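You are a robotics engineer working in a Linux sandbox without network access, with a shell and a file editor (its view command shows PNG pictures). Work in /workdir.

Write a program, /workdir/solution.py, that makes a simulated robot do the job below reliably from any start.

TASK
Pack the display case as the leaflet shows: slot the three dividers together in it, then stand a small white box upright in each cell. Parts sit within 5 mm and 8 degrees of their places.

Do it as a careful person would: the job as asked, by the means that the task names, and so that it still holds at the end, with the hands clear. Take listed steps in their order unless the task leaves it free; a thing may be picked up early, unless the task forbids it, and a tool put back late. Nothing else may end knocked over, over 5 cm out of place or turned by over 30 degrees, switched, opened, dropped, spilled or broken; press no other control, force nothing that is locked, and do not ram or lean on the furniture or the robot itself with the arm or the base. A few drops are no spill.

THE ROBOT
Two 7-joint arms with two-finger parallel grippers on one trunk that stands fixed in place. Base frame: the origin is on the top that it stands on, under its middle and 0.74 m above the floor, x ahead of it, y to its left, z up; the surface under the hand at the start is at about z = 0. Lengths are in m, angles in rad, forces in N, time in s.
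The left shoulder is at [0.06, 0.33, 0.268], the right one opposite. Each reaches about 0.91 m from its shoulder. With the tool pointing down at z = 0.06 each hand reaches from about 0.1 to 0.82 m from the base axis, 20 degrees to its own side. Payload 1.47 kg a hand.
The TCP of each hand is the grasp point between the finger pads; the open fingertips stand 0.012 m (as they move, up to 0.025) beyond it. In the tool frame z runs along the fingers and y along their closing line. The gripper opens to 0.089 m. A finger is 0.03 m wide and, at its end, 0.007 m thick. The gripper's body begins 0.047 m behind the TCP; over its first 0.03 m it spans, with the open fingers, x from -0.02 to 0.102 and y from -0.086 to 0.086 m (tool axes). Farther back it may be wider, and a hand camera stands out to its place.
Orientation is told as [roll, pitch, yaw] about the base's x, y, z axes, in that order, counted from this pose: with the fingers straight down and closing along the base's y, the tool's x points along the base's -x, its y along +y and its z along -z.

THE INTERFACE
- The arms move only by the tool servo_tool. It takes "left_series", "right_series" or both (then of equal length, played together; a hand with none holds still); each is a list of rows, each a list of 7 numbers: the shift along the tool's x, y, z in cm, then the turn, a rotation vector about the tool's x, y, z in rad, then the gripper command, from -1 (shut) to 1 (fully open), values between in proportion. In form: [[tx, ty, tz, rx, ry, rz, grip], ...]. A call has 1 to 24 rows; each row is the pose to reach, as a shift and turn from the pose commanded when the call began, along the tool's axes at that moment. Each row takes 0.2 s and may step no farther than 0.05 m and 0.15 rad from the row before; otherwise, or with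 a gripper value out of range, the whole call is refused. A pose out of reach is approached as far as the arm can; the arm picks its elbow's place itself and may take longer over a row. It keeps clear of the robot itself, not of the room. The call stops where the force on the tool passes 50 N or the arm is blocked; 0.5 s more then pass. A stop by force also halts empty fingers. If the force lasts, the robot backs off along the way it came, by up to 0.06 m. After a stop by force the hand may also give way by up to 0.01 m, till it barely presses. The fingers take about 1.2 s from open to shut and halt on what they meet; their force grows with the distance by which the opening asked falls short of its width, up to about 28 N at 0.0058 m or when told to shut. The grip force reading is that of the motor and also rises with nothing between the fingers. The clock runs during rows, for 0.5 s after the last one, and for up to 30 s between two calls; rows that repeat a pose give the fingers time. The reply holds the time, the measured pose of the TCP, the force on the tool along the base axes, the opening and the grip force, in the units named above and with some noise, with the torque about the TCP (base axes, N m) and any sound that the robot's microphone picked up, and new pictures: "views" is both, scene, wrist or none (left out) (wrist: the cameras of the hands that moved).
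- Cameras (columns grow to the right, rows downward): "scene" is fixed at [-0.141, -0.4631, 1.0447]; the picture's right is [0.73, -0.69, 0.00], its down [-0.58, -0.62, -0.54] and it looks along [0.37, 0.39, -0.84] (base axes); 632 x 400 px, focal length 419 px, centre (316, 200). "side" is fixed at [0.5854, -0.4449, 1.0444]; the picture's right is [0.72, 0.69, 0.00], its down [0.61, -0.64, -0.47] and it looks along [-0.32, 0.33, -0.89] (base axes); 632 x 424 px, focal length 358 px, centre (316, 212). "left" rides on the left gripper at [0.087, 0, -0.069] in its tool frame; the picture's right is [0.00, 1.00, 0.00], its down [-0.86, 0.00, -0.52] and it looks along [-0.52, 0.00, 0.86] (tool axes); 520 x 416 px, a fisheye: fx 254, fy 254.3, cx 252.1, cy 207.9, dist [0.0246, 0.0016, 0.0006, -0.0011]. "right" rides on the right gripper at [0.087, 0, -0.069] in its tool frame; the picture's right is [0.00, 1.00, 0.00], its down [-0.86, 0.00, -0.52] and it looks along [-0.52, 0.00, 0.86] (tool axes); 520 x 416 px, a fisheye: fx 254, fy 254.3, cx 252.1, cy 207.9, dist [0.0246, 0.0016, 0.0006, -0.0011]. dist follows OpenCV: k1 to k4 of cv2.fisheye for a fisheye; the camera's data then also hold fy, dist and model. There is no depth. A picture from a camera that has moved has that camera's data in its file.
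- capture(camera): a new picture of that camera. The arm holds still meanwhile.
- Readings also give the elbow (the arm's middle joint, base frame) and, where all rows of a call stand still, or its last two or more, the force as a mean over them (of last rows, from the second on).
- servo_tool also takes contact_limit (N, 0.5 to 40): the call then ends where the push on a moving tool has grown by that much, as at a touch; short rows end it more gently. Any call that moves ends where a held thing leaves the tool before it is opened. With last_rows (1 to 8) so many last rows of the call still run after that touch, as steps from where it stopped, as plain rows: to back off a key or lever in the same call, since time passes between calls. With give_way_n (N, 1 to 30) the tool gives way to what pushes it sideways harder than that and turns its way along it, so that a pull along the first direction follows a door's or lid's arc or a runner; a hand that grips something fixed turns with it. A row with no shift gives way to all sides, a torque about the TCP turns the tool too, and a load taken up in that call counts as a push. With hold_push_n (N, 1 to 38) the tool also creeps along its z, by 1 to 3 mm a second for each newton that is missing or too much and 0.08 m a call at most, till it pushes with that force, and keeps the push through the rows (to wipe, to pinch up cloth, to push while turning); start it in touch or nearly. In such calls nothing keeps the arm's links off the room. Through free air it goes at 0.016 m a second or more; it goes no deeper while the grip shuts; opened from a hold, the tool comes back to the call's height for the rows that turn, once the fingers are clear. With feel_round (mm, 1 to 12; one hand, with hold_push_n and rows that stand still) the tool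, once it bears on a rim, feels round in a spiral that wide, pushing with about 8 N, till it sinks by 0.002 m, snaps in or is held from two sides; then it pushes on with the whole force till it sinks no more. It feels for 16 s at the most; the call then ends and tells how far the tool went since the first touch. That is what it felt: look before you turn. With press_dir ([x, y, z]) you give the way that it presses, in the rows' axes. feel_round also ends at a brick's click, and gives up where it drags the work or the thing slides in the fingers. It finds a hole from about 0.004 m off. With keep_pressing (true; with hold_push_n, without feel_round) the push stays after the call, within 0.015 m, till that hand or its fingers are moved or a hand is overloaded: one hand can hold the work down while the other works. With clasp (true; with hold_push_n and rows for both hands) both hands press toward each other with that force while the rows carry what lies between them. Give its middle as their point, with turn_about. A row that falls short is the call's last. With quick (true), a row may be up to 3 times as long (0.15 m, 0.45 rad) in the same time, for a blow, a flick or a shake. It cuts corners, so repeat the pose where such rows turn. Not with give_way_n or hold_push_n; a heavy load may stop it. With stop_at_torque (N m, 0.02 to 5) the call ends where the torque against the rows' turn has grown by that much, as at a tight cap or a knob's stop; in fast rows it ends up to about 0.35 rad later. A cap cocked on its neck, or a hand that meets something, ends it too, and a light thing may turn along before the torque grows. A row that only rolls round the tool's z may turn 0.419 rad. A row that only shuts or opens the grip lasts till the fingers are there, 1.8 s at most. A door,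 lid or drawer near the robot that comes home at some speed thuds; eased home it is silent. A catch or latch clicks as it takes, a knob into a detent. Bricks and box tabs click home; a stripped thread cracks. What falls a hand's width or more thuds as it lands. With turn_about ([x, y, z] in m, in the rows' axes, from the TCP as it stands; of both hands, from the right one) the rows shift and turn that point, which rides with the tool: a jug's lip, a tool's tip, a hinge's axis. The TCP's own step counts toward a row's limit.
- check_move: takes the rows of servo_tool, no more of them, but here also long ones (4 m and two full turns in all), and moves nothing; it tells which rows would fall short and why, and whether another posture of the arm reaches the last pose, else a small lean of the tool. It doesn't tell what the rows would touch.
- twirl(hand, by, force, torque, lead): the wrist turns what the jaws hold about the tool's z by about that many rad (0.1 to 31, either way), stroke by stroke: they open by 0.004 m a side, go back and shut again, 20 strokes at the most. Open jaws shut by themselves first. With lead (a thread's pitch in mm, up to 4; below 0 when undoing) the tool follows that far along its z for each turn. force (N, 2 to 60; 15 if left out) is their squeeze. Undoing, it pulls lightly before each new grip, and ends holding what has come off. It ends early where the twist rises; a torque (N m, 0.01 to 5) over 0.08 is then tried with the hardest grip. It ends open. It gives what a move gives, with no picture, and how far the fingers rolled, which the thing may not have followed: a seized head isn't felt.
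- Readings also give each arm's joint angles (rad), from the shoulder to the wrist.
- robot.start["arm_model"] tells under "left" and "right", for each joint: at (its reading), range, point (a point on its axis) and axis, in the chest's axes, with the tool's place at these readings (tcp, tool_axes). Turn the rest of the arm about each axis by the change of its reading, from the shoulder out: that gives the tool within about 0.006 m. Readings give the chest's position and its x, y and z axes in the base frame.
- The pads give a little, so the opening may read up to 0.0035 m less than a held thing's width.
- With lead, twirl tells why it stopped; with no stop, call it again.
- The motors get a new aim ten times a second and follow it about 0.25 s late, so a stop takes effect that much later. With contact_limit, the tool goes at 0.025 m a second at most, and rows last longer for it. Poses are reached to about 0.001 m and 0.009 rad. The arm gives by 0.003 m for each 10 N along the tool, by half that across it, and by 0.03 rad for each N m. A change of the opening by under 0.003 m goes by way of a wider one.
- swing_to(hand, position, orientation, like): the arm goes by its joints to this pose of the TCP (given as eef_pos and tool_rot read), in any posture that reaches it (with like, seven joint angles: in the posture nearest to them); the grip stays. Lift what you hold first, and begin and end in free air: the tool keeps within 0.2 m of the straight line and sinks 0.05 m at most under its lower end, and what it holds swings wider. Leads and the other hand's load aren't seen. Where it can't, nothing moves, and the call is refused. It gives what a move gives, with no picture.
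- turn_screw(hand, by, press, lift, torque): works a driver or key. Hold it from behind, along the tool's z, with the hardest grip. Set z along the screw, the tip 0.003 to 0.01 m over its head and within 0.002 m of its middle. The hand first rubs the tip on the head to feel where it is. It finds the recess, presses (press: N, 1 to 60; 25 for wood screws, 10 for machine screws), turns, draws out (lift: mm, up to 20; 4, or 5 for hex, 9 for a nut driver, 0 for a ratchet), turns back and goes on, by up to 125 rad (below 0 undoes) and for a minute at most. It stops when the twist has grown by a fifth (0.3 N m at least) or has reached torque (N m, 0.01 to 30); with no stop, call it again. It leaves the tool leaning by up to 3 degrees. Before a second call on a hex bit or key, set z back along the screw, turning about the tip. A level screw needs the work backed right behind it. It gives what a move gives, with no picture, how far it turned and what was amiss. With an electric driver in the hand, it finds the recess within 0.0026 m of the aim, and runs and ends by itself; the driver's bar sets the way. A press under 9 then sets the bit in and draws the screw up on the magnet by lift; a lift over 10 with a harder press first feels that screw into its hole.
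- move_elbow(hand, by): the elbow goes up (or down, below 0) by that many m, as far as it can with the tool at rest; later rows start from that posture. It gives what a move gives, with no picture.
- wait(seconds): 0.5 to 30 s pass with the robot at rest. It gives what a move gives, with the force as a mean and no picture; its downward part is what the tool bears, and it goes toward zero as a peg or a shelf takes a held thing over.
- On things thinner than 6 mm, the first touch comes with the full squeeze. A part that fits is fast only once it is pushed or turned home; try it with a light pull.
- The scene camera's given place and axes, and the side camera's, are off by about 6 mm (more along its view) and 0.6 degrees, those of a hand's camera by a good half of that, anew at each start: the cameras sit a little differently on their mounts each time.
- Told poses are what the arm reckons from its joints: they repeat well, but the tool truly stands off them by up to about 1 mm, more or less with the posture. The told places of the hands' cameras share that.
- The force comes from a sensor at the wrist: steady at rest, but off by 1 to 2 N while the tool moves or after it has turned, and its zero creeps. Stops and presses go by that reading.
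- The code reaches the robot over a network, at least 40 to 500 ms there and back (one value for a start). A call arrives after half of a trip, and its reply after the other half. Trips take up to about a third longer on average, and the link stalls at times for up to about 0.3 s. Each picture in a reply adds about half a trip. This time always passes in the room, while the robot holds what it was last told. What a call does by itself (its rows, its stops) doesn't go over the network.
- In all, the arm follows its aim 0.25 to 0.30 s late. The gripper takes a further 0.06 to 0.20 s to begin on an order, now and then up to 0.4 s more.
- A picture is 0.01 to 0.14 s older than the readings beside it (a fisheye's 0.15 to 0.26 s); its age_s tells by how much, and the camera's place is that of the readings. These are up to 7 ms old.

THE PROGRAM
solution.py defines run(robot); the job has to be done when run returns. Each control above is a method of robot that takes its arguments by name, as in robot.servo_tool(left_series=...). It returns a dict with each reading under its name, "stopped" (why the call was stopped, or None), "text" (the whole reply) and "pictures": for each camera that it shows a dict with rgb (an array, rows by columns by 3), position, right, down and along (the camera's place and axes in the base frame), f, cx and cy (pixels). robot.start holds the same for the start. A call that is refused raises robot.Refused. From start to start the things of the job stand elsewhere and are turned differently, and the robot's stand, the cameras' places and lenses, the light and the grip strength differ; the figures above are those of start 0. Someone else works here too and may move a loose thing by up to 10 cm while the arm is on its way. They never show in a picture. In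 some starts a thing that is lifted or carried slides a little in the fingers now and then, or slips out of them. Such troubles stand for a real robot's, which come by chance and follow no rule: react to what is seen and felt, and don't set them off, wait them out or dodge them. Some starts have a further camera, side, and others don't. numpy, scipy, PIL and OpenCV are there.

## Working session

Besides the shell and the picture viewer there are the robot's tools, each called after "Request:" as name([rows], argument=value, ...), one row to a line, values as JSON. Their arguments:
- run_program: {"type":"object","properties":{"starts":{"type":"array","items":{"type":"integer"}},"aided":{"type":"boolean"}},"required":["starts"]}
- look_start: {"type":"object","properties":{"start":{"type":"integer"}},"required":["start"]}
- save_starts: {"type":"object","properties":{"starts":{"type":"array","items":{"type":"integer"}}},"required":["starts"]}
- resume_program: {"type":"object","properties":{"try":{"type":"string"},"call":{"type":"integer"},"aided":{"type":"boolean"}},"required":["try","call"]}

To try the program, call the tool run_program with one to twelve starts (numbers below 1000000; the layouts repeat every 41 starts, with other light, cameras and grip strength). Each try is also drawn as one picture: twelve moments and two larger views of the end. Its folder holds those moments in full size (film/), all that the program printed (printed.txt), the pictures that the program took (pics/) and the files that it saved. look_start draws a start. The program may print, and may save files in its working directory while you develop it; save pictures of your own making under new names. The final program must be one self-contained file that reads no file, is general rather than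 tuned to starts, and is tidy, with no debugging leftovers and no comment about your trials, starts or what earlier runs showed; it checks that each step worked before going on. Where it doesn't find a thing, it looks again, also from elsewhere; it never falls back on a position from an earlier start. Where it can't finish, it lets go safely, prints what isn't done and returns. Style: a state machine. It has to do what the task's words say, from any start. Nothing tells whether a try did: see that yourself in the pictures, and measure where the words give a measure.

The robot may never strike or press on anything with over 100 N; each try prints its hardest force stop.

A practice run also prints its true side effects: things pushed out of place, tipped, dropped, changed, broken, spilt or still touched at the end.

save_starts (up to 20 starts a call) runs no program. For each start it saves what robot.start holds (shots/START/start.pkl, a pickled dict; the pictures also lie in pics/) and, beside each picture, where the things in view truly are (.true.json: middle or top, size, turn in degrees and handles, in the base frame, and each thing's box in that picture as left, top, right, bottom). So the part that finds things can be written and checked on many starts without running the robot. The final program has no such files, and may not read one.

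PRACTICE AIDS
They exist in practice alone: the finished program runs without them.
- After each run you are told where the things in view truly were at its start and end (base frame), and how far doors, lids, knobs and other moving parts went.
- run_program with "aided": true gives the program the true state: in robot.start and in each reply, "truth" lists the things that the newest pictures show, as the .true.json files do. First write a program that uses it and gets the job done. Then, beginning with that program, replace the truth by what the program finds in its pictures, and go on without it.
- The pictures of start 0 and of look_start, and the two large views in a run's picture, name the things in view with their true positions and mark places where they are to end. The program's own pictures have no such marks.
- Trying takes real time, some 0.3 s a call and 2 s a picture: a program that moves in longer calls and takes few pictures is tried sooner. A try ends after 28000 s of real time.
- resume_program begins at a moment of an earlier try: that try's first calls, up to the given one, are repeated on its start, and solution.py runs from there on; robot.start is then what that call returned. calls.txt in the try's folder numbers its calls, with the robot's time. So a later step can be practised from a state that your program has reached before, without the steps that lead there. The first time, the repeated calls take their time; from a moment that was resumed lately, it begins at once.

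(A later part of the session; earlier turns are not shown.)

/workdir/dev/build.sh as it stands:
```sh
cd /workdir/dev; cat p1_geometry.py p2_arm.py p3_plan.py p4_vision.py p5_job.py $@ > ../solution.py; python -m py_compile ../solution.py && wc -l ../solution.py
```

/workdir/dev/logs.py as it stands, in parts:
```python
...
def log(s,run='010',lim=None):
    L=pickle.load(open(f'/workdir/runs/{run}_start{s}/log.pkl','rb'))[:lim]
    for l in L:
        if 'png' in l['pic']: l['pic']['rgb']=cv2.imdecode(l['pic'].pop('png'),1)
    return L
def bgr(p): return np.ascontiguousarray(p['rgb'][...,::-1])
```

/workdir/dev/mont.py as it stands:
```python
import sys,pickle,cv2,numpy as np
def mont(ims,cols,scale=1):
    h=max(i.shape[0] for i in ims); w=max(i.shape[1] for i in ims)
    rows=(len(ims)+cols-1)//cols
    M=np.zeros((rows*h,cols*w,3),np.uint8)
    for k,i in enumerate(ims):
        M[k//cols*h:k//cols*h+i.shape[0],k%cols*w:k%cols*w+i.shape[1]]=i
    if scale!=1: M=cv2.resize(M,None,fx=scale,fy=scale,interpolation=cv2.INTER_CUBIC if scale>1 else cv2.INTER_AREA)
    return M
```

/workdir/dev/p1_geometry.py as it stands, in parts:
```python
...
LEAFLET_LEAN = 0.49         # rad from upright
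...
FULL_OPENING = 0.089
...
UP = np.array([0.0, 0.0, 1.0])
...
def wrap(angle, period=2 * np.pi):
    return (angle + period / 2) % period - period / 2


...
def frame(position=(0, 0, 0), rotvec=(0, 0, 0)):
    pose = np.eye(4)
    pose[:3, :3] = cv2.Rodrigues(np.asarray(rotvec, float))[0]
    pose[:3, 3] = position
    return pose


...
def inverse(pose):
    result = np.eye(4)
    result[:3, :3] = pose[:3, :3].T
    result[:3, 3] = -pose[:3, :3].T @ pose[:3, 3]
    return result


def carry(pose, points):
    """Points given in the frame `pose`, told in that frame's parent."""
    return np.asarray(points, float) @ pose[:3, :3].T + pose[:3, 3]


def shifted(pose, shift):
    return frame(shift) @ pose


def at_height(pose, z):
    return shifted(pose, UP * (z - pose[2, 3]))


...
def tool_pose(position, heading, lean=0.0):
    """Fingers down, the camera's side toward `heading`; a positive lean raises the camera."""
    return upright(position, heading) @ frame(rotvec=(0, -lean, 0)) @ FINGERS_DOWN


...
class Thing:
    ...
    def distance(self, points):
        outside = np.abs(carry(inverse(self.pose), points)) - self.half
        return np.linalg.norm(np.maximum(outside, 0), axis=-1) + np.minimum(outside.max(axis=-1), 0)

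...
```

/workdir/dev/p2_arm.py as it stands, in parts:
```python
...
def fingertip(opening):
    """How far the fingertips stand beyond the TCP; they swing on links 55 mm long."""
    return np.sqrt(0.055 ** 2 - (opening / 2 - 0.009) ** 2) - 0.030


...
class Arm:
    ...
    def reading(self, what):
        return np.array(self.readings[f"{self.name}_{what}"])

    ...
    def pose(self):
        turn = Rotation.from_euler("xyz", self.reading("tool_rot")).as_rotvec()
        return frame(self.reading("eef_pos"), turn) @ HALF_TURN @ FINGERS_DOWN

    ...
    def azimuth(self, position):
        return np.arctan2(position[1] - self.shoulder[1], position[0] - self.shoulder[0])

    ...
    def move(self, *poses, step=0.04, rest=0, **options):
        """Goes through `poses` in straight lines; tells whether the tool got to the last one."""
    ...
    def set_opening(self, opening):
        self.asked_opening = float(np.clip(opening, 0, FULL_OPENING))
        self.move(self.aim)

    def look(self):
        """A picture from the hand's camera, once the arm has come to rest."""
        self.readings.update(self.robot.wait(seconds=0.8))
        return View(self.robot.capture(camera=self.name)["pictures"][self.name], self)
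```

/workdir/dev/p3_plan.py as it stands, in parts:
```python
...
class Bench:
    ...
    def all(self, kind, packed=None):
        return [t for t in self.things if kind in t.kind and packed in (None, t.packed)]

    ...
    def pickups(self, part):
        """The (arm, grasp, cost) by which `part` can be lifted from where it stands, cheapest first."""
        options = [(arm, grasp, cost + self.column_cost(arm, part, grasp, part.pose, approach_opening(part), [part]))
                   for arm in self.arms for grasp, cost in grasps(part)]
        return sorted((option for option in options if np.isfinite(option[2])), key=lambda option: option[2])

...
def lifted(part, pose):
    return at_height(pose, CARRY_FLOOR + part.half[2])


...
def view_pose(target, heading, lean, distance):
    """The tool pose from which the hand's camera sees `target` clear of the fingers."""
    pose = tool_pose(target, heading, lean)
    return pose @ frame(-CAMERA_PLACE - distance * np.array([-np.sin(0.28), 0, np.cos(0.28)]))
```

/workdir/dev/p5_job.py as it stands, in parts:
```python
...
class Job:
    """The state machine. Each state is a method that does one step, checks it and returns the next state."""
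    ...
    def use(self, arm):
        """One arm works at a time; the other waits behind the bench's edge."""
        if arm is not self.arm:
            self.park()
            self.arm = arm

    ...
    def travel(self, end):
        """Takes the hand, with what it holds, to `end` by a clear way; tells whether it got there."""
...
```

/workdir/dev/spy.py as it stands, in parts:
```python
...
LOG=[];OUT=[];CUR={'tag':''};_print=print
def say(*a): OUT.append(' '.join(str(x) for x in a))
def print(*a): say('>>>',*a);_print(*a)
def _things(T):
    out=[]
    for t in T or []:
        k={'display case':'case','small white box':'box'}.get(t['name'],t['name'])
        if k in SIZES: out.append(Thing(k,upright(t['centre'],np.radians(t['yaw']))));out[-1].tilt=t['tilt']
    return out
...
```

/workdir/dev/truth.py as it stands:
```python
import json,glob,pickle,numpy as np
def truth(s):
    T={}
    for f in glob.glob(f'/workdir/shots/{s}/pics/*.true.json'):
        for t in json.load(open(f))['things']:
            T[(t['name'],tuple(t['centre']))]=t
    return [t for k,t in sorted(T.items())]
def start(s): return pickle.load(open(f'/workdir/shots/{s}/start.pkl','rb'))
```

```bash
cd /workdir; ls runs | tail -20 | tr '\n' ' '; for s in 68 49 42 63; do d=$(ls -d runs/013_*$s); echo == $d; grep -n -B5 -A3 -m1 "left the tool" $d/out.txt | cut -c1-190; done; cat dev/vt.py dev/logs.py dev/exp2.py
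```

```text
010_start6 010_start8 011_start0 012_start18 012_start2 013_start41 013_start42 013_start44 013_start47 013_start49 013_start54 013_start56 013_start63 013_start68 013_start70 013_start74 013_start79 014_start41 014_start44 014_start74 == runs/013_start68
3-134 #17 choose the short divider right cost 0.0 lean 0.0 off 0 [334.6 197.4] 
4-   hold #22 0.96 [-0.   0.1 -6.   0.2  0.1]
5-   stop row 19 (right hand): the force on the tool changed by as much as [ 286.3 -150.2   91.4] F [-0.6, 0.1, 1.0] M [-0.03, -0.08, 0.0]
6-   239 #25 verify seen [-0.   1.1  0.   0. ] true [1. 0. 0. 0.] 0 div [1.1 0. ]
7-239 #25 choose the far long divider left cost 0.5 lean 0.0 off 30 [395.3 184.5] 
8:   stop row 8 (left hand): the held thing left the tool; the commanded p [335.6 -76.1 226.2] F [-3.1, -1.5, -0.6] M [0.14, -0.33, -0.01]
9-   HEARD thud
10->>> Setback: the long divider slipped out of the fingers
11-286 #29 choose the far long divider left cost 0.5 lean 0.0 off 30 [394.5 184.9] 
== runs/013_start49
2-126 #16 find_parts [('ca', 285, 250), ('le', 595, 240), ('sh', 273, 572), ('lo', 335, 575), ('lo', 397, 577), ('bo', 624, -121), ('bo', 445, 197), ('bo', 160, -18), ('bo', 440, 68), ('bo',
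3-126 #16 choose the short divider left cost 0.1 lean 0.0 off 0 [273.1 571.9] 
4-   stop row 18 (left hand): the force on the tool changed by as much as  [286.  249.4  85.7] F [-0.3, 0.1, 0.7] M [-0.02, 0.02, 0.01]
5-   231 #24 verify seen [-0.   0.8  0.   0. ] true [1. 0. 0. 0.] 0 div [0.8 0. ]
6-231 #24 choose the far long divider left cost 0.5 lean 0.0 off -30 [335.  574.5] 
7:   stop row 7 (left hand): the held thing left the tool; the commanded p [322.6 416.6 226.8] F [-0.3, 0.2, -0.1] M [-0.01, -0.05, 0.0]
8-   HEARD thud
9->>> Setback: the long divider slipped out of the fingers
10-259 #28 choose the far long divider left cost 0.5 lean 0.0 off -30 [335.3 574.9] 
== runs/013_start42
5-   269 #27 verify seen [ 0.   0.8 -0.  -0.2] true [0. 0. 0. 0.] 0 div [ 0.8 -0.2]
6-269 #27 choose the far long divider left cost 0.5 lean 0.0 off -30 [305.3 572.1] 
7-   stop row 18 (left hand): the force on the tool changed by as much as  [313.8 280.5  85.1] F [-0.3, -0.4, 0.6] M [0.06, 0.01, 0.0]
8-   348 #35 verify seen [-0.  -0.7 -0.  -0.4] true [ 0.  -0.5  0.   0. ] 0 div [ 0.6 -0.2] [-0.7 -0.4]
9-348 #35 choose the near long divider left cost 0.7 lean 0.0 off -30 [365.8 558.2] 
10:   stop row 8 (left hand): the held thing left the tool; the commanded p [341.6 489.6 227.7] F [-0.2, 0.0, 0.2] M [-0.01, -0.03, 0.0]
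11-   HEARD thud
12->>> Setback: the long divider slipped out of the fingers
13-381 #39 choose the near long divider left cost 0.7 lean 0.0 off -30 [365.9 559.3] 
== runs/013_start63
29-674 #73 choose the middle left box right cost 0.0 lean 0.0 off 0 [ 275.7 -154.2] 
30-   hold #77 0.95 [  0.3  -0.1 -12.5   0.2  -0.1]
31-   hold #80 0.84 [  0.2  -0.1 -11.7  -1.5   0.2]
32-   744 #81 verify seen [ 1.  -1.2  0.   0.1] true [ 1.  -1.   0.5  0. ] 0 div [-1.3  0.2] [-0.7 -0.4] [-1.3  0.4]
33-744 #81 choose the middle right box right cost 1.0 lean -0.2 off 2 [ 204.8 -301.4] 
34:   stop row 16 (right hand): the held thing left the tool; the commanded [191.4 -53.6 262.2] F [0.6, 0.1, 0.1] M [-0.02, 0.09, -0.01]
35-   HEARD thud
36->>> Setback: the box slipped out of the fingers
37-776 #85 choose the middle right box right cost 1.0 lean -0.2 off 2 [ 205.2 -302.6] 
import sys,time,os
exec(''.join(open(f'/workdir/dev/{p}.py').read() for p in('p1_geometry','p2_arm','p3_plan','p4_vision')))
from logs import log,bgr,mont
from truth import truth
np.set_printoptions(precision=2,suppress=True,linewidth=200)
class FA(Arm):
    def __init__(s,name): s.name=name;s.camera_error=np.zeros(7);s.camera_mount=None
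def things_of(T):
    out=[]
    for t in T:
        k={'display case':'case','small white box':'box'}.get(t['name'],t['name'])
        if k not in SIZES: continue
        c=list(t['centre'])
        if k=='box' and abs(c[2]-.058)<.0011: c[2]=.0575
        P=upright(c,np.radians(t['yaw']))
        if k=='leaflet': P=P@frame((0,-0.023,0),(-LEAFLET_LEAN,0,0))
        out.append(Thing(k,P)); out[-1].tilt=t['tilt']
    return out
def views(s,run='010'):
    A={h:FA(h) for h in('left','right')};V=[]
    for l in log(s,run):
        if l['name'] not in A: continue
        a=A[l['name']];a.readings=l['rd'];a.camera_mount=l.get('mount',inverse(a.pose)@camera_pose(l['pic']));v=View(l['pic'],a);v.tag=l['tag'];v.truth=things_of(l['truth'] or []);v.rd=l['rd'];v.opening=a.opening;V.append(v)
    return A,V
def img(v): return np.ascontiguousarray((v.rgb[...,::-1]-4).astype(np.uint8))
def draw(v,things,im=None,col=(0,255,0),k=1):
    im=img(v) if im is None else im
    for t in things:
        x,y,z=t.half
        loop=[(-x,-y,z),(x,-y,z),(x,y,z),(-x,y,z),(-x,-y,z)] if t.kind!='leaflet' else [(-x,0,z),(x,0,z),(x,0,-z),(-x,0,-z),(-x,0,z)]
        P=np.concatenate([np.linspace(a,b,8) for a,b in zip(loop,loop[1:])])
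        cv2.polylines(im,[(((v.pixels(carry(t.pose,P))+.5)*k-.5)*16).astype(np.int32)],False,col,1,cv2.LINE_AA,4)
    return im
S=(18,0,29,6,22,8,33,2)
def views2(s,run,lim=None):
    """views with the calibration, things and grasp that the program had"""
    V=[];L=log(s,run,lim);cal={}
    for l in L: cal[l['name']]=l['cal']
    for i,l in enumerate(L):
        a=FA(l['name']);a.readings=l['rd'];a.camera_mount=l['mount'];a.camera_error=cal[l['name']]
        v=View(l['pic'],a);v.i=i;v.tag=l['tag'];v.truth=things_of(l['truth'] or []);v.rd=l['rd'];v.opening=a.opening
        v.things=[Thing(*t) for t in l['things']];v.part=l['part'] and Thing(*l['part']);v.grasp=l['grasp'];V.append(v)
    return V
def near(v,kind,p):
    c=[t for t in v.truth if t.kind==kind]
    return min(c,key=lambda t:np.linalg.norm(t.middle-p)) if c else None
def rel(a,b): d=inverse(a)@b;return np.r_[d[:3,3]*1e3,np.degrees(wrap(yaw_of(d),np.pi))]
def show(v,thing,reach,hid,k=2,crop=None):
    im=cv2.resize(img(v),None,fx=k,fy=k,interpolation=cv2.INTER_CUBIC)
    S_=sight(v,thing,reach,hid)
    for (m,p),e in zip(S_,misses(v,thing.pose,S_)):
        cv2.circle(im,tuple((((p+.5)*k-.5)*16).astype(int).tolist()),40,(0,160,0) if abs(e)<1 else (0,0,255),-1,cv2.LINE_AA,4)
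    return im if crop is None else im[crop[1]*k:crop[3]*k,crop[0]*k:crop[2]*k]
import pickle,numpy as np,cv2
from mont import mont
def log(s,run='010',lim=None):
    L=pickle.load(open(f'/workdir/runs/{run}_start{s}/log.pkl','rb'))[:lim]
    for l in L:
        if 'png' in l['pic']: l['pic']['rgb']=cv2.imdecode(l['pic'].pop('png'),1)
    return L
def bgr(p): return np.ascontiguousarray(p['rgb'][...,::-1])

def tr(J,kind,p):
    J.arm.look();c=[t for t in CUR['truth'] if kind in t['name'] and 'stand' not in t['name']]
    return min(c,key=lambda t:np.linalg.norm(np.array(t['centre'])[:2]-p[:2])) if c else None
def free_spot(J,part,clear):
    ways=J.bench.pickups(part)
    spots=sorted(lattice(np.arange(.3,.56,.03),np.arange(-.7,.71,.03),[.03]),key=lambda s:-min(.2,min(t.distance(s) for t in J.bench.things if t is not part))+.3*abs(s[0]-.42)+.1*abs(abs(s[1])-.35))
    for s in spots[:20]:
        o=J.cheapest(part,upright((*s[:2],part.half[2]),0),ways)
        if o and o.cost<.6: return o
def lay(J,part):
    J.transfer=free_spot(J,part,.15);J.place=J.places[0];J.transfer.packs=False
    s=J.approach
    while s!=J.set_down: s=s()
    a=J.arm;G=J.transfer.goal
    a.move(shifted(G,.022*UP)@frame(rotvec=(.65 if part.kind=='box' else .3,0,0))@J.hold.grasp);a.set_opening(FULL_OPENING);J.hold=None
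    a.move(a.aim@frame((0,0,-.06)));a.move(at_height(G@J.transfer.grasp,.2));J.bench.things.remove(part)
    return G
def exp(J):
    part=J.bench.all('long divider')[0];G=lay(J,part);a=J.arm
    for trial in range(3):
        t=tr(J,'long div',G[:3,3]);say('lies',t['centre'],t['yaw'],t['tilt'])
        h=np.radians(t['yaw']+(0,2,-2)[trial]);h=yaw_of(a.pose)+wrap(h-yaw_of(a.pose),np.pi)
        sd=(1,-1,1)[trial];tip=fingertip(FULL_OPENING)
        T=tool_pose((*t['centre'][:2],tip),h)@frame(((0,.004,-.004)[trial],0,0));piv=frame((0,sd*.0444,tip))
        def P(push,roll,z): return shifted(T@frame((0,-sd*push,0))@piv@frame(rotvec=(sd*roll,0,0))@inverse(piv),z*UP)
        a.move(P(-.006,.1,.015));a.settle(P(-.006,.1,.015));a.move(P(-.006,.1,-.006),step=.0015,contact_limit=2)
        z=(a.pose@piv)[2,3];say('touch',round(z*1e3,1),a.reading('force'),a.opening);z+=.0004
        a.move(P(-.005,.1,z),P(.008,.1,z),P(.02,0,z),step=.0012);say('pushed',a.reading('force'),(a.pose@piv)[2,3]*1e3,np.degrees(a.reading('tool_rot'))[:2])
        a.move(shifted(a.aim,-.006*UP),step=.001,contact_limit=2);say('down',round((a.pose[2,3]-tip)*1e3,1))
        a.set_opening(0);say('closed',a.opening,a.reading('gripper_force'))
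        a.move(shifted(a.aim,.03*UP),step=.005);a.move(shifted(a.aim,.03*UP)@frame(rotvec=(.3,0,0)));t=tr(J,'long div',G[:3,3]);say('LIFTED',a.opening,t['centre'],t['tilt'])
        a.move(shifted(T,.004*UP));a.set_opening(FULL_OPENING);a.move(at_height(T,.2))
    part=min(J.bench.all('box'),key=lambda b:abs(b.middle[0]-.4)+abs(abs(b.middle[1])-.35));G=lay(J,part);a=J.arm
    t=tr(J,'box',G[:3,3]);say('box lies',t)
    if abs(t['centre'][2]-.025)<.004:
        h=np.radians(t['yaw'])+np.pi/4;h=yaw_of(a.pose)+wrap(h-yaw_of(a.pose),np.pi/2)
        T=tool_pose((*t['centre'][:2],.035),h)@frame((-.0813+.022,0,0))
        a.move(shifted(T,.05*UP));a.look();a.move(T,step=.005,contact_limit=4);a.set_opening(0);say('corner',a.opening,tr(J,'box',G[:3,3]))
        a.move(shifted(T,.05*UP),step=.008);say('LIFTED',a.opening,tr(J,'box',G[:3,3]))
Job.choose=exp
```

View /workdir/start0/pics/000_scene.png

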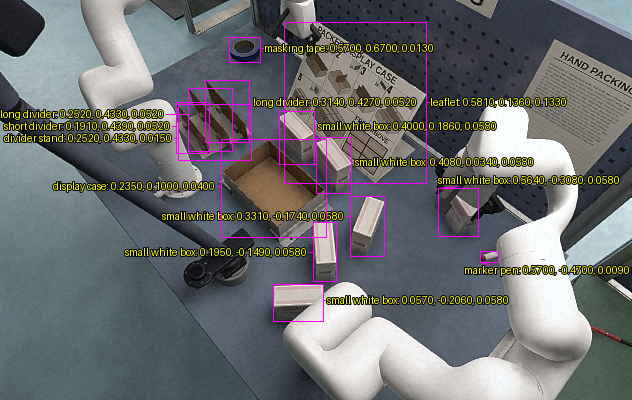

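```bash
cd /workdir; sed -n 33,46p runs/013_start63/out.txt | cut -c1-200; cd dev; cat > t_x1.py <<'E'
from logs import log
for s,idx in ((68,(28,29,31,32)),(49,(27,28,30,31)),(42,(38,39,41,42)),(63,(84,85,87,88))):
    L=log(s,'013',max(idx)+1)
    for i in idx:
        print(s,i,L[i]['tag'],[ (t['name'][:5],t['centre'],t['yaw'],t['tilt']) for t in L[i]['truth'] if ('long' in t['name'] if s!=63 else 'box' in t['name'] and t['centre'][2]!=0.061)])
print(L[88]['truth'][:2])
E
python t_x1.py; for s in 68 63; do grep -n -B4 -A2 -m1 "left the tool" ../runs/013_start$s/calls.txt | cut -c1-260; done; head -5 ../runs/013_start68/calls.txt | cut -c1-200
```

```text
744 #81 choose the middle right box right cost 1.0 lean -0.2 off 2 [ 204.8 -301.4] 
   stop row 16 (right hand): the held thing left the tool; the commanded [191.4 -53.6 262.2] F [0.6, 0.1, 0.1] M [-0.02, 0.09, -0.01]
   HEARD thud
>>> Setback: the box slipped out of the fingers
776 #85 choose the middle right box right cost 1.0 lean -0.2 off 2 [ 205.2 -302.6] 
>>> The box is not where it was.
788 #87 search [('ca', 184, 101), ('le', 502, 119), ('bo', 196, -127)]
788 #87 choose the middle right box right cost 0.0 lean 0.0 off 0 [ 196.3 -126.6] 
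   hold #94 0.76 [ 0.6 -0.2  1.4 -3.1 -0.2]
   854 #95 verify seen [ 0.3 -0.9  0.   1. ] true [ 0.  -1.   0.5  1. ] 0 div [-1.2  0.1] [-0.7 -0.4] [-1.3  0.4]
>>> The case is packed.
real s 1207 cpu 171
68 28 grip [('long ', [0.395, 0.185, 0.052], -102.0, 0), ('long ', [0.456, 0.173, 0.052], -102.0, 0)]
68 29 lift [('long ', [0.395, 0.185, 0.189], -102.0, 0), ('long ', [0.456, 0.173, 0.052], -102.0, 0)]
68 31 search [('long ', [0.408, 0.098, 0.057], -102.0, 48), ('long ', [0.458, 0.172, 0.052], -102.0, 3)]
68 32 search [('long ', [0.408, 0.098, 0.057], -102.0, 48), ('long ', [0.458, 0.172, 0.052], -102.0, 3)]
49 27 grip [('long ', [0.335, 0.574, 0.052], -88.0, 0), ('long ', [0.397, 0.576, 0.052], -88.0, 0)]
49 28 lift [('long ', [0.335, 0.574, 0.189], -88.0, 0), ('long ', [0.397, 0.576, 0.052], -88.0, 0)]
49 30 search [('long ', [0.353, 0.534, 0.032], -88.0, 90), ('long ', [0.399, 0.576, 0.052], -88.0, 3)]
49 31 search [('long ', [0.353, 0.534, 0.032], -88.0, 90), ('long ', [0.399, 0.576, 0.052], -88.0, 3)]
42 38 grip [('long ', [0.313, 0.25, 0.047], -90.0, 0), ('long ', [0.366, 0.559, 0.052], -103.0, 0)]
42 39 lift [('long ', [0.313, 0.25, 0.047], -90.0, 0), ('long ', [0.366, 0.558, 0.189], -103.0, 0)]
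42 41 search [('long ', [0.313, 0.25, 0.047], -90.0, 0), ('long ', [0.307, 0.549, 0.032], -116.0, 90)]
42 42 search [('long ', [0.313, 0.25, 0.047], -90.0, 0), ('long ', [0.307, 0.549, 0.032], -116.0, 90)]
63 84 grip [('small', [0.205, -0.302, 0.058], -50.0, 0)]
63 85 lift [('small', [0.205, -0.303, 0.202], -50.0, 0)]
63 87 search [('small', [0.193, -0.127, 0.058], 22.0, 0)]
63 88 approach [('small', [0.193, -0.127, 0.058], 22.0, 0)]
[{'name': 'short divider', 'centre': [0.185, 0.101, 0.047], 'size': [0.179, 0.003, 0.088], 'yaw': 0.0, 'tilt': 0, 'foot_top_z': [0.003, 0.091]}, {'name': 'long divider', 'centre': [0.157, 0.101, 0.047], 'size': [0.239, 0.003, 0.088], 'yaw': -90.0, 'tilt': 0, 'foot_top_z': [0.003, 0.091]}]
1 1.5 s servo_tool
2 3.1 s servo_tool
3 5.8 s swing_to
4 10.4 s swing_to
5 12.3 s swing_to
```

```bash
cd /workdir; python - <<'E'
import pickle,numpy as np
np.set_printoptions(precision=3,suppress=True)
d=pickle.load(open('shots/0/start.pkl','rb'))
for h in ('left','right'):
    m=d['arm_model'][h]
    print(h,m['range'])
import glob,json,collections
c=collections.Counter();sz={}
for s in range(41):
    names={}
    for f in glob.glob(f'shots/{s}/**/*.true.json',recursive=True):
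        T=json.load(open(f));T=T['things'] if isinstance(T,dict) and 'things' in T else T
        for t in T:
            names[t['name']]=t
    for n,t in names.items(): c[n]+=1;sz[n]=t.get('size')
print(c);print(sz)
E
```

```text
left [[-3.05433, 3.05433], [-2.02458, 2.05949], [-3.05433, 3.05433], [-0.05236, 3.15905], [-3.05433, 3.05433], [-1.65806, 3.10669], [-3.05433, 3.05433]]
right [[-3.05433, 3.05433], [-2.02458, 2.05949], [-3.05433, 3.05433], [-0.05236, 3.15905], [-3.05433, 3.05433], [-1.65806, 3.10669], [-3.05433, 3.05433]]
Counter({'short divider': 41, 'long divider': 41, 'small white box': 41, 'leaflet': 40, 'divider stand': 40, 'display case': 39, 'marker pen': 7, 'masking tape': 5})
{'short divider': [0.179, 0.003, 0.088], 'long divider': [0.239, 0.003, 0.088], 'small white box': [0.115, 0.05, 0.115], 'leaflet': [0.42, 0.193, 0.265], 'marker pen': [0.135, 0.02, 0.018], 'divider stand': [0.18, 0.18, 0.03], 'masking tape': [0.112, 0.112, 0.025], 'display case': [0.247, 0.174, 0.08]}
```

```bash
cd /workdir/dev; cat > exp3.py <<'E'

def tr(J,kind,p):
    J.arm.look();c=[t for t in CUR['truth'] if kind in t['name'] and 'stand' not in t['name']]
    t=min(c,key=lambda t:np.linalg.norm(np.array(t['centre'])[:2]-p[:2]));return t
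def st(t): return t['centre'],t['yaw'],t['tilt']
def exp(J):
    th=[]
    for l in LOG:
        for t in _things(l['truth']):
            if all(np.linalg.norm(t.middle-o.middle)>.02 for o in th):
                if t.kind=='leaflet': t.pose=t.pose@frame((0,-0.023,0),(-LEAFLET_LEAN,0,0))
                th.append(t)
    J.bench.things=th;best=None
    for b in J.bench.all('box'):
        for s in(-1,1):
            c=carry(b.pose,(0,s*.09,-.03))
            room=min(t.distance(c) for t in th if t is not b)
            for a,g,cost in J.bench.pickups(b)[:3]:
                r=np.linalg.norm(c[:2]-a.shoulder[:2])
                sc=min(room,.16)-.3*max(0,abs(r-.42)-.08)-cost-(c[0]<.2)
                if best is None or sc>best[0]: best=(sc,b,s,a,g,c)
    sc,b,s,a,g,c=best;say('room',sc);J.use(a);a.asked_opening=FULL_OPENING
    J.travel(lifted(b,b.pose)@g);a.move(b.pose@g,step=.015);a.set_opening(0);w0=J.robot.wait(seconds=1)[a.name+'_force']
    a.move(shifted(a.aim,.02*UP));say('weight',w0,J.robot.wait(seconds=1)[a.name+'_force'])
    piv=b.pose@frame((0,s*.025,-.0575))
    a.move(shifted(piv,.003*UP)@frame(rotvec=(-s*.6,0,0))@inverse(piv)@b.pose@g);a.set_opening(FULL_OPENING);a.move(a.aim@frame((0,0,-.06)));a.move(at_height(b.pose@g,.2));th.remove(b)
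    say('empty',J.robot.wait(seconds=1)[a.name+'_force'])
    for turn in(-2.2,-1.2,0,1.2,2.2):
        if J.travel(at_height(view_pose(c,a.azimuth(c)+turn,-.35,.28),.17)): a.look()
    J.travel(view_pose(c,a.azimuth(c),0,.28))
    for trial,(dep,z) in enumerate(((.022,.012),(.04,.008))):
        t=tr(J,'box',c);say('lies',st(t));c=np.array(t['centre'])
        if abs(c[2]-.025)>.004: return
        h=np.radians(t['yaw'])+np.pi/4;h=a.azimuth(c)+wrap(h-a.azimuth(c),np.pi/2);w=min(2*(dep+.015),.078);dep=w/2-.015-.012*trial
        T=tool_pose((*c[:2],z+fingertip(w-.024*trial)),h)@frame((.0813-dep,0,0))
        a.asked_opening=FULL_OPENING;a.move(at_height(T,.19),shifted(T,.06*UP));a.move(T,step=.005,contact_limit=4);a.set_opening(0);J.robot.wait(seconds=2);t=tr(J,'box',c);say('corner',a.opening,a.reading('gripper_force'),st(t))
        a.move(shifted(T,.06*UP),step=.008);t=tr(J,'box',c);say('LIFTED',a.opening,st(t))
        a.move(shifted(T,.003*UP),step=.008,contact_limit=4);a.set_opening(FULL_OPENING);a.move(at_height(T,.19))
    t=tr(J,'box',c);c=np.array(t['centre']);say('lies',st(t))
    if abs(c[2]-.025)>.004: return
    h=np.radians(t['yaw']);h=a.azimuth(c)+wrap(h-a.azimuth(c),np.pi);a.set_opening(0)
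    for nm,off,z in(('box',0,.05),('bench',.085,0)):
        T=tool_pose((*c[:2],z+fingertip(0)),h)@frame((0,off,0));a.move(at_height(T,.16),shifted(T,.01*UP));f0=np.array(J.robot.wait(seconds=1)[a.name+'_force'])
        a.move(shifted(T,-.008*UP),step=.0015,contact_limit=4);a.move(shifted(a.aim,-.002*UP))
        for k in range(3):
            a.move(a.aim@frame((.006,0,0)),step=.002);f=a.reading('force')-f0;say('rub',nm,f,round(np.hypot(*f[:2])/abs(f[2]),2))
        a.move(at_height(a.aim,.17));t=tr(J,'box',c);c=np.array(t['centre']);say(st(t))
    # one-finger pivot
    T=tool_pose((*c[:2],0),h);sd=np.sign(T[:3,1]@b.pose[:3,1]*s)
    def P(ang,press):
        r=np.array([.115-press,.036]);y=-.0575+r[0]*np.cos(ang)-r[1]*np.sin(ang);z=r[0]*np.sin(ang)+r[1]*np.cos(ang)
        return T@frame((0,sd*y,-z),(sd*.35,0,0))@frame((0,sd*.007,-fingertip(0)))
    a.move(shifted(P(0,-.012),.08*UP),P(0,-.012));a.move(P(0,.004),step=.002)
    a.move(*[P(x,.004+.012*x) for x in np.linspace(0,1.25,14)],step=.005);a.move(shifted(a.aim,.06*UP));say('PIVOT',st(tr(J,'box',c)))
Job.find_case=exp
E
sh build.sh spy.py exp3.py
```

```text
1600 ../solution.py
```

Request:
run_program(starts=[41,44,74,47], aided=true)

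```text
start 41: the program ran to its end; ended at 230 s after 126 calls; force stops 0; side effects: none; picture: runs/015_start41/film.png
truly, at the start (base frame, m): short divider middle [0.191, 0.439, 0.052], turned -96.0 degrees; long divider middle [0.252, 0.433, 0.052], turned -96.0 degrees; long divider middle [0.314, 0.427, 0.052], turned -96.0 degrees; small white box middle [0.408, 0.034, 0.058], turned 77.0 degrees; small white box middle [0.057, -0.206, 0.058], turned 139.0 degrees; small white box middle [0.195, -0.149, 0.058], turned -129.0 degrees; small white box middle [0.331, -0.174, 0.058], turned -156.0 degrees; small white box middle [0.4, 0.186, 0.058], turned -96.0 degrees; small white box middle [0.564, -0.308, 0.058], turned -113.0 degrees; marker pen middle [0.57, -0.47, 0.009], turned -25.0 degrees; leaflet middle [0.581, 0.136, 0.133], turned -90.0 degrees; display case middle [0.235, 0.1, 0.04], turned -90.0 degrees; divider stand middle [0.252, 0.433, 0.015], turned -96.0 degrees
truly, at the end (base frame, m): short divider middle [0.191, 0.439, 0.052], turned -96.0 degrees; long divider middle [0.252, 0.433, 0.052], turned -96.0 degrees; long divider middle [0.314, 0.427, 0.052], turned -96.0 degrees; small white box middle [0.408, 0.034, 0.058], turned 77.0 degrees; small white box middle [0.057, -0.206, 0.058], turned 139.0 degrees; small white box middle [0.195, -0.149, 0.058], turned -129.0 degrees; small white box middle [0.318, -0.215, 0.025], turned -157.0 degrees; small white box middle [0.4, 0.186, 0.058], turned -96.0 degrees; small white box middle [0.564, -0.308, 0.058], turned -113.0 degrees; display case middle [0.235, 0.1, 0.04], turned -90.0 degrees; leaflet middle [0.581, 0.136, 0.133], turned -90.0 degrees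; marker pen middle [0.57, -0.47, 0.009], turned -25.0 degrees

start 44: the program ran to its end; ended at 113 s after 57 calls; force stops 0; side effects: none; picture: runs/015_start44/film.png
truly, at the start (base frame, m): short divider middle [0.133, 0.1, 0.052], turned -115.0 degrees; long divider middle [0.189, 0.074, 0.052], turned -115.0 degrees; long divider middle [0.246, 0.048, 0.052], turned -115.0 degrees; small white box middle [0.121, -0.182, 0.058], turned -60.0 degrees; small white box middle [0.178, -0.677, 0.058], turned 110.0 degrees; small white box middle [0.211, -0.465, 0.058], turned -76.0 degrees; small white box middle [0.318, -0.644, 0.058], turned -103.0 degrees; small white box middle [0.52, -0.532, 0.058], turned 4.0 degrees; small white box middle [0.52, -0.69, 0.058], turned 89.0 degrees; leaflet middle [0.548, -0.246, 0.133], turned -78.0 degrees; display case middle [0.285, -0.25, 0.04], turned -90.0 degrees; divider stand middle [0.189, 0.074, 0.015], turned -115.0 degrees
truly, at the end (base frame, m): short divider middle [0.133, 0.1, 0.052], turned -115.0 degrees; long divider middle [0.189, 0.074, 0.052], turned -115.0 degrees; long divider middle [0.246, 0.048, 0.052], turned -115.0 degrees; small white box middle [0.121, -0.182, 0.058], turned -60.0 degrees; small white box middle [0.178, -0.677, 0.058], turned 110.0 degrees; small white box middle [0.211, -0.465, 0.058], turned -76.0 degrees; small white box middle [0.318, -0.644, 0.058], turned -103.0 degrees; small white box middle [0.52, -0.532, 0.058], turned 4.0 degrees; small white box middle [0.524, -0.691, 0.058], turned 89.0 degrees; marker pen middle [0.62, -0.82, 0.009], turned -25.0 degrees

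start 74: the program ran to its end; ended at 191 s after 119 calls; force stops 7, the hardest at 58 N; side effects: none; picture: runs/015_start74/film.png
truly, at the start (base frame, m): short divider middle [0.157, 0.484, 0.052], turned -66.0 degrees; long divider middle [0.214, 0.508, 0.052], turned -66.0 degrees; long divider middle [0.271, 0.533, 0.052], turned -66.0 degrees; small white box middle [0.184, -0.147, 0.058], turned 79.0 degrees; small white box middle [0.21, -0.305, 0.058], turned -167.0 degrees; small white box middle [0.223, -0.039, 0.058], turned 1.0 degrees; small white box middle [0.361, -0.241, 0.058], turned -93.0 degrees; small white box middle [0.368, -0.106, 0.058], turned 97.0 degrees; small white box middle [0.557, -0.229, 0.058], turned 37.0 degrees; leaflet middle [0.53, 0.122, 0.133], turned -88.0 degrees; display case middle [0.285, 0.15, 0.04], turned -90.0 degrees; divider stand middle [0.214, 0.508, 0.015], turned -66.0 degrees
truly, at the end (base frame, m): short divider middle [0.157, 0.484, 0.052], turned -66.0 degrees; long divider middle [0.214, 0.508, 0.052], turned -66.0 degrees; long divider middle [0.271, 0.533, 0.052], turned -66.0 degrees; small white box middle [0.184, -0.147, 0.058], turned 79.0 degrees; small white box middle [0.21, -0.305, 0.058], turned -167.0 degrees; small white box middle [0.223, -0.039, 0.058], turned 1.0 degrees; small white box middle [0.361, -0.241, 0.058], turned -93.0 degrees; small white box middle [0.368, -0.106, 0.058], turned 97.0 degrees; small white box middle [0.625, -0.291, 0.025], turned 37.0 degrees; marker pen middle [0.62, -0.42, 0.009], turned -25.0 degrees; pen middle [0.62, -0.73, 0.005], turned -70.0 degrees

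start 47: the program ran to its end; ended at 202 s after 124 calls; force stops 0; side effects: none; picture: runs/015_start47/film.png
truly, at the start (base frame, m): short divider middle [0.19, 0.313, 0.052], turned -85.0 degrees; long divider middle [0.252, 0.318, 0.052], turned -85.0 degrees; long divider middle [0.314, 0.323, 0.052], turned -85.0 degrees; small white box middle [0.095, -0.203, 0.058], turned 167.0 degrees; small white box middle [0.227, -0.455, 0.058], turned 94.0 degrees; small white box middle [0.213, -0.275, 0.058], turned -93.0 degrees; small white box middle [0.393, -0.444, 0.058], turned 97.0 degrees; small white box middle [0.448, -0.156, 0.058], turned 34.0 degrees; small white box middle [0.379, -0.295, 0.058], turned -78.0 degrees; display case middle [0.285, -0.05, 0.04], turned -90.0 degrees; leaflet middle [0.619, -0.03, 0.133], turned -90.0 degrees
truly, at the end (base frame, m): short divider middle [0.19, 0.313, 0.052], turned -85.0 degrees; long divider middle [0.252, 0.318, 0.052], turned -85.0 degrees; long divider middle [0.314, 0.323, 0.052], turned -85.0 degrees; small white box middle [0.095, -0.203, 0.058], turned 167.0 degrees; small white box middle [0.227, -0.455, 0.058], turned 94.0 degrees; small white box middle [0.213, -0.275, 0.058], turned -93.0 degrees; small white box middle [0.421, -0.414, 0.025], turned 99.0 degrees; small white box middle [0.448, -0.156, 0.058], turned 34.0 degrees; small white box middle [0.374, -0.287, 0.058], turned -81.0 degrees; marker pen middle [0.62, -0.62, 0.009], turned -25.0 degrees; display case middle [0.285, -0.05, 0.04], turned -90.0 degrees
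```

```bash
cd /workdir; for s in 41 47 74; do echo == $s; grep -v "stop row" runs/015_start$s/out.txt | cut -c1-130; done; grep "stop row" runs/015_start74/out.txt | cut -c1-170 | sed -n 2,5p; cd dev; cat mont.py; python - <<'E'
from logs import *
L=log(41,'015')
ims=[bgr(l['pic']) for l in L[8:14]]
cv2.imwrite('/workdir/v/a.png',np.vstack([np.hstack(ims[:3]),np.hstack(ims[3:])]))
E
```

```text
== 41
room 0.15292146115015384
weight [-0.5, 0.1, 0.4] [-0.3, 0.2, -1.0]
empty [-0.4, 0.2, 0.2]
lies ([0.369, -0.257, 0.025], -156.0, 90)
corner 0.0 22.7 ([0.332, -0.243, 0.025], -156.0, 90)
LIFTED 0.0 ([0.332, -0.243, 0.025], -156.0, 90)
lies ([0.332, -0.243, 0.025], -156.0, 90)
corner 0.0 21.2 ([0.307, -0.232, 0.025], -157.0, 90)
LIFTED 0.0 ([0.306, -0.232, 0.025], -157.0, 90)
lies ([0.306, -0.232, 0.025], -157.0, 90)
rub box [-2.4 -0.8  5.6] 0.45
rub box [-2.4 -0.8  5.8] 0.44
rub box [-2.6 -1.   5.8] 0.48
([0.322, -0.225, 0.025], -157.0, 90)
rub bench [-4.5 -1.9  8.2] 0.6
rub bench [-4.  -2.2  7.6] 0.6
rub bench [-4.8 -2.2  8.5] 0.62
([0.322, -0.225, 0.025], -157.0, 90)
PIVOT ([0.318, -0.215, 0.025], -157.0, 90)
real s 166 cpu 7
== 47
room 0.1097494157089105
weight [-0.1, 0.0, 0.4] [-0.2, -0.1, -1.7]
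empty [-0.3, 0.0, -0.6]
lies ([0.482, -0.433, 0.025], 98.0, 90)
corner 0.0 19.9 ([0.453, -0.408, 0.025], 96.0, 90)
LIFTED 0.0 ([0.453, -0.408, 0.025], 96.0, 90)
lies ([0.453, -0.408, 0.025], 96.0, 90)
corner 0.0 23.0 ([0.428, -0.395, 0.025], 99.0, 90)
LIFTED 0.0 ([0.428, -0.395, 0.025], 99.0, 90)
lies ([0.428, -0.395, 0.025], 99.0, 90)
rub box [-0.4  1.3  4.1] 0.33
rub box [-0.3  1.7  4.2] 0.41
rub box [-0.3  1.7  4.1] 0.42
([0.431, -0.412, 0.025], 99.0, 90)
rub bench [-0.5  3.6  6.2] 0.59
rub bench [-0.6  3.4  6. ] 0.58
rub bench [-0.6  3.9  6.4] 0.62
([0.431, -0.412, 0.025], 99.0, 90)
PIVOT ([0.421, -0.414, 0.025], 99.0, 90)
real s 153 cpu 6
== 74
room 0.14439195494864746
weight [0.0, 0.2, 1.0] [0.0, 0.2, -0.4]
empty [-0.1, 0.3, 0.4]
lies ([0.611, -0.301, 0.025], 37.0, 90)
corner 0.0 22.1 ([0.611, -0.301, 0.025], 37.0, 90)
LIFTED 0.0 ([0.611, -0.301, 0.025], 37.0, 90)
lies ([0.611, -0.301, 0.025], 37.0, 90)
corner 0.0 22.8 ([0.611, -0.301, 0.025], 37.0, 90)
LIFTED 0.0 ([0.611, -0.301, 0.025], 37.0, 90)
lies ([0.611, -0.301, 0.025], 37.0, 90)
rub box [-0.6 -1.2  3.1] 0.43
rub box [-1.1 -1.2  4. ] 0.41
rub box [-0.9 -1.   3.7] 0.36
([0.625, -0.291, 0.025], 37.0, 90)
rub bench [-11.6  -4.5   0.2] 62.21
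rub bench [-20.2  -8.1  -1.1] 19.79
rub bench [-30.2 -11.1  -1.7] 18.93
([0.625, -0.291, 0.025], 37.0, 90)
PIVOT ([0.625, -0.291, 0.025], 37.0, 90)
real s 146 cpu 7
   stop row 2 (right hand): the force on the tool changed by as much as  [ 653.6 -307.9  198.4] F [0.0, -0.3, 0.2] M [0.03, -0.02, 0.0]
   stop row 6 (right hand): the force on the tool passed its limit at 50 [ 657.3 -307.8  167.4] F [-0.3, -0.3, 0.0] M [0.05, -0.02, 0.0]
   stop row 2 (right hand): the force on the tool changed by as much as  [ 657.5 -307.7  161.1] F [-4.4, -0.2, 0.3] M [0.0, -0.43, 0.0]
   stop row 2 (right hand): the force on the tool passed its limit at 58 [ 650.5 -306.4  163.9] F [-1.3, 0.1, -2.6] M [-0.02, -0.11, 0.0]
import sys,pickle,cv2,numpy as np
def mont(ims,cols,scale=1):
    h=max(i.shape[0] for i in ims); w=max(i.shape[1] for i in ims)
    rows=(len(ims)+cols-1)//cols
    M=np.zeros((rows*h,cols*w,3),np.uint8)
    for k,i in enumerate(ims):
        M[k//cols*h:k//cols*h+i.shape[0],k%cols*w:k%cols*w+i.shape[1]]=i
    if scale!=1: M=cv2.resize(M,None,fx=scale,fy=scale,interpolation=cv2.INTER_CUBIC if scale>1 else cv2.INTER_AREA)
    return M
```

View /workdir/v/a.png

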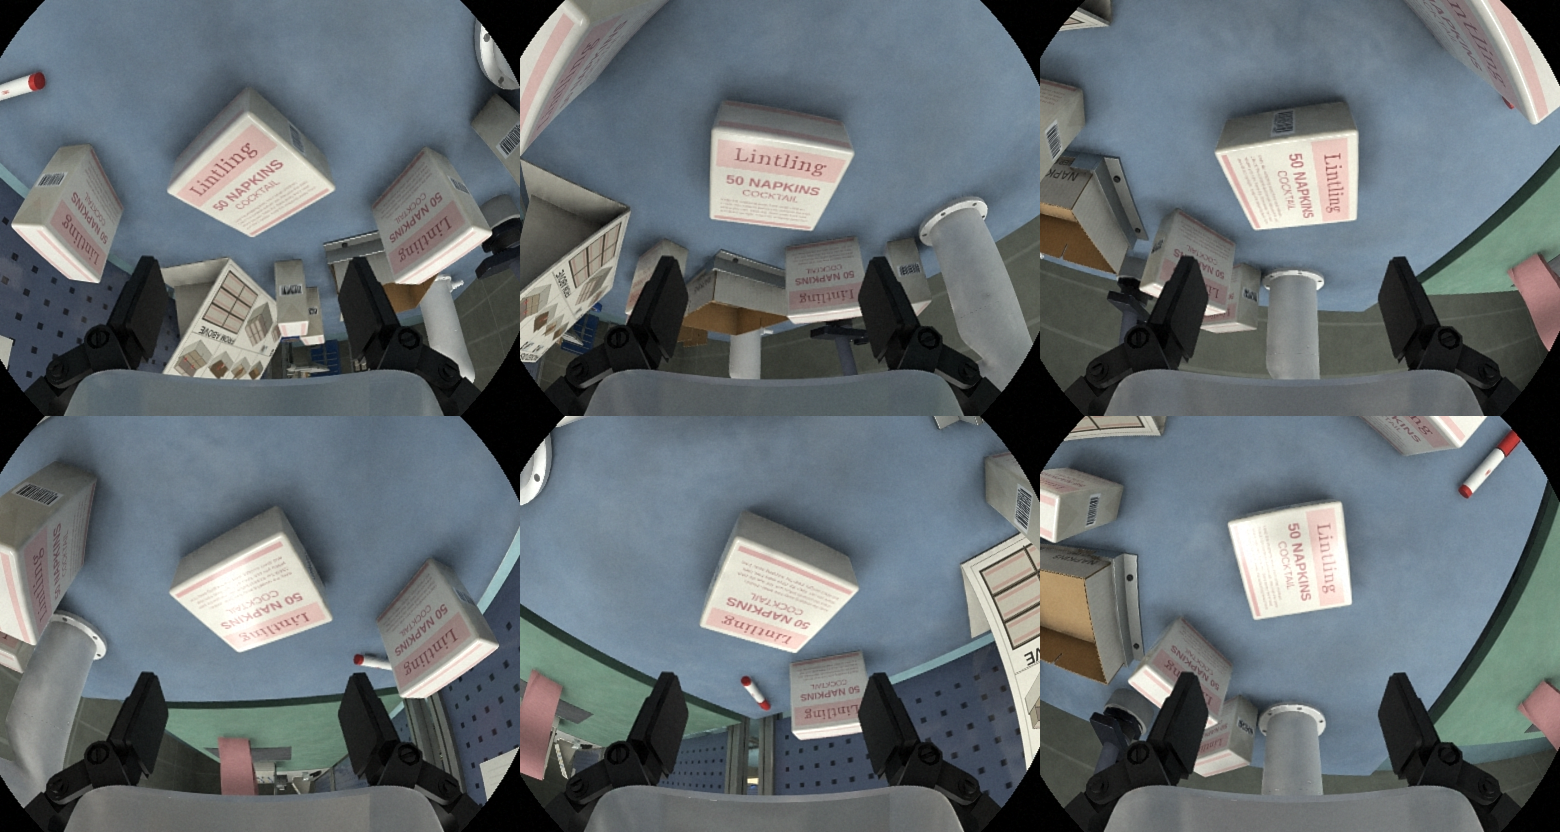

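```bash
cd /workdir/dev; cat t_p1.py mk_pick.py t_sl.py; ls ../data | head -20; du -sh ../runs; df -h /workdir | tail -1
```

```text
from vt import *
import pickle,glob,gc
def picks(pat='013*'):
    for f in sorted(glob.glob(f'/workdir/data/picks_{pat}.pkl')):
        run,s=f[-30:].split('picks_')[1][:-4].split('_start');P=pickle.load(open(f,'rb'))
        V=views2(s,run,P[-1][-1]+2)
        for p in P: yield s,[V[i] for i in p+[p[-1]+1]]
        del V;gc.collect()
def err(P,v,kind):
    t=near(v,kind,P[:3,3]);F=upright(P[:3,3],yaw_of(v.tool));return (inverse(F)@t.pose)[:3,3]*1e3
if __name__=='__main__':
  for s,W in picks():
    k=W[0].part.kind;g=W[3].grasp
    e=[err(W[i+1].part.pose,W[i],k)[0] for i in range(3)]
    h=err(W[-2].tool@inverse(W[-1].grasp),W[-2],k) if W[-1].grasp is not None else np.zeros(3)
    if np.abs(e).max()>1.5 or abs(h[0])>1.5: print(s,W[2].i,k[:3],'lean %.1f off %.0f'%(np.arcsin(g[2,0]),g[0,3]*np.sign(g[0,0])*1e3),np.round(e,1),h.round(1))
# keeps, per pick, the pictures from approach to first insert
import pickle,glob,sys,os
os.makedirs('/workdir/data',exist_ok=True)
for f in sorted(glob.glob(f'/workdir/runs/{sys.argv[1]}_*/log.pkl')):
    L=pickle.load(open(f,'rb'));out=[]
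    for i in range(3,len(L)-1):
        if [l['tag'] for l in L[i-2:i+2]]==['approach','grip','grip','lift']:
            j=i+1
            while j+1<len(L) and L[j+1]['tag']=='align': j+=1
            out.append(list(range(i-2,j+1)))
    pickle.dump(out[:9],open('/workdir/data/picks_'+f.split('/')[3]+'.pkl','wb'))
from vt import *
import pickle,glob
rows=[]
for f in sorted(glob.glob('/workdir/runs/01[23]_*/log.pkl')):
    L=pickle.load(open(f,'rb'));g=None
    for u,l,w in zip(L,L[1:],L[2:]):
        a=FA(l['name']);a.readings=l['rd'];T=a.pose
        if not l['part']: continue
        c=[t for t in things_of(l['truth'] or []) if t.kind==l['part'][0]]
        if not c: continue
        t=min(c,key=lambda t:np.linalg.norm(t.middle-T[:3,3]+(0,0,.05)))
        if l['tag']=='grip' and w['tag']=='lift': F=inverse(T)@upright(T[:3,3],yaw_of(T));g=carry(inverse(T@F),t.middle);lean=np.arcsin(T[2,0])
        if l['tag']=='align' and u['tag']=='lift' and g is not None:
            d=(carry(inverse(T@F),t.middle)-g)*1e3
            rows.append(1)
            if np.abs(d).max()>1.6 or t.tilt>1: print(f[14:25],t.kind[:3],'off %.0f lean %.1f'%(-g[0]*1e3,lean),d.round(),t.tilt)
print(len(rows))
picks_012_start18.pkl
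picks_012_start2.pkl
picks_013_start41.pkl
picks_013_start42.pkl
picks_013_start44.pkl
picks_013_start47.pkl
picks_013_start49.pkl
picks_013_start54.pkl
picks_013_start56.pkl
picks_013_start63.pkl
picks_013_start68.pkl
picks_013_start70.pkl
picks_013_start74.pkl
picks_013_start79.pkl
1.8G	../runs
/dev/vda        252G  3.4G   78G   5% /
```

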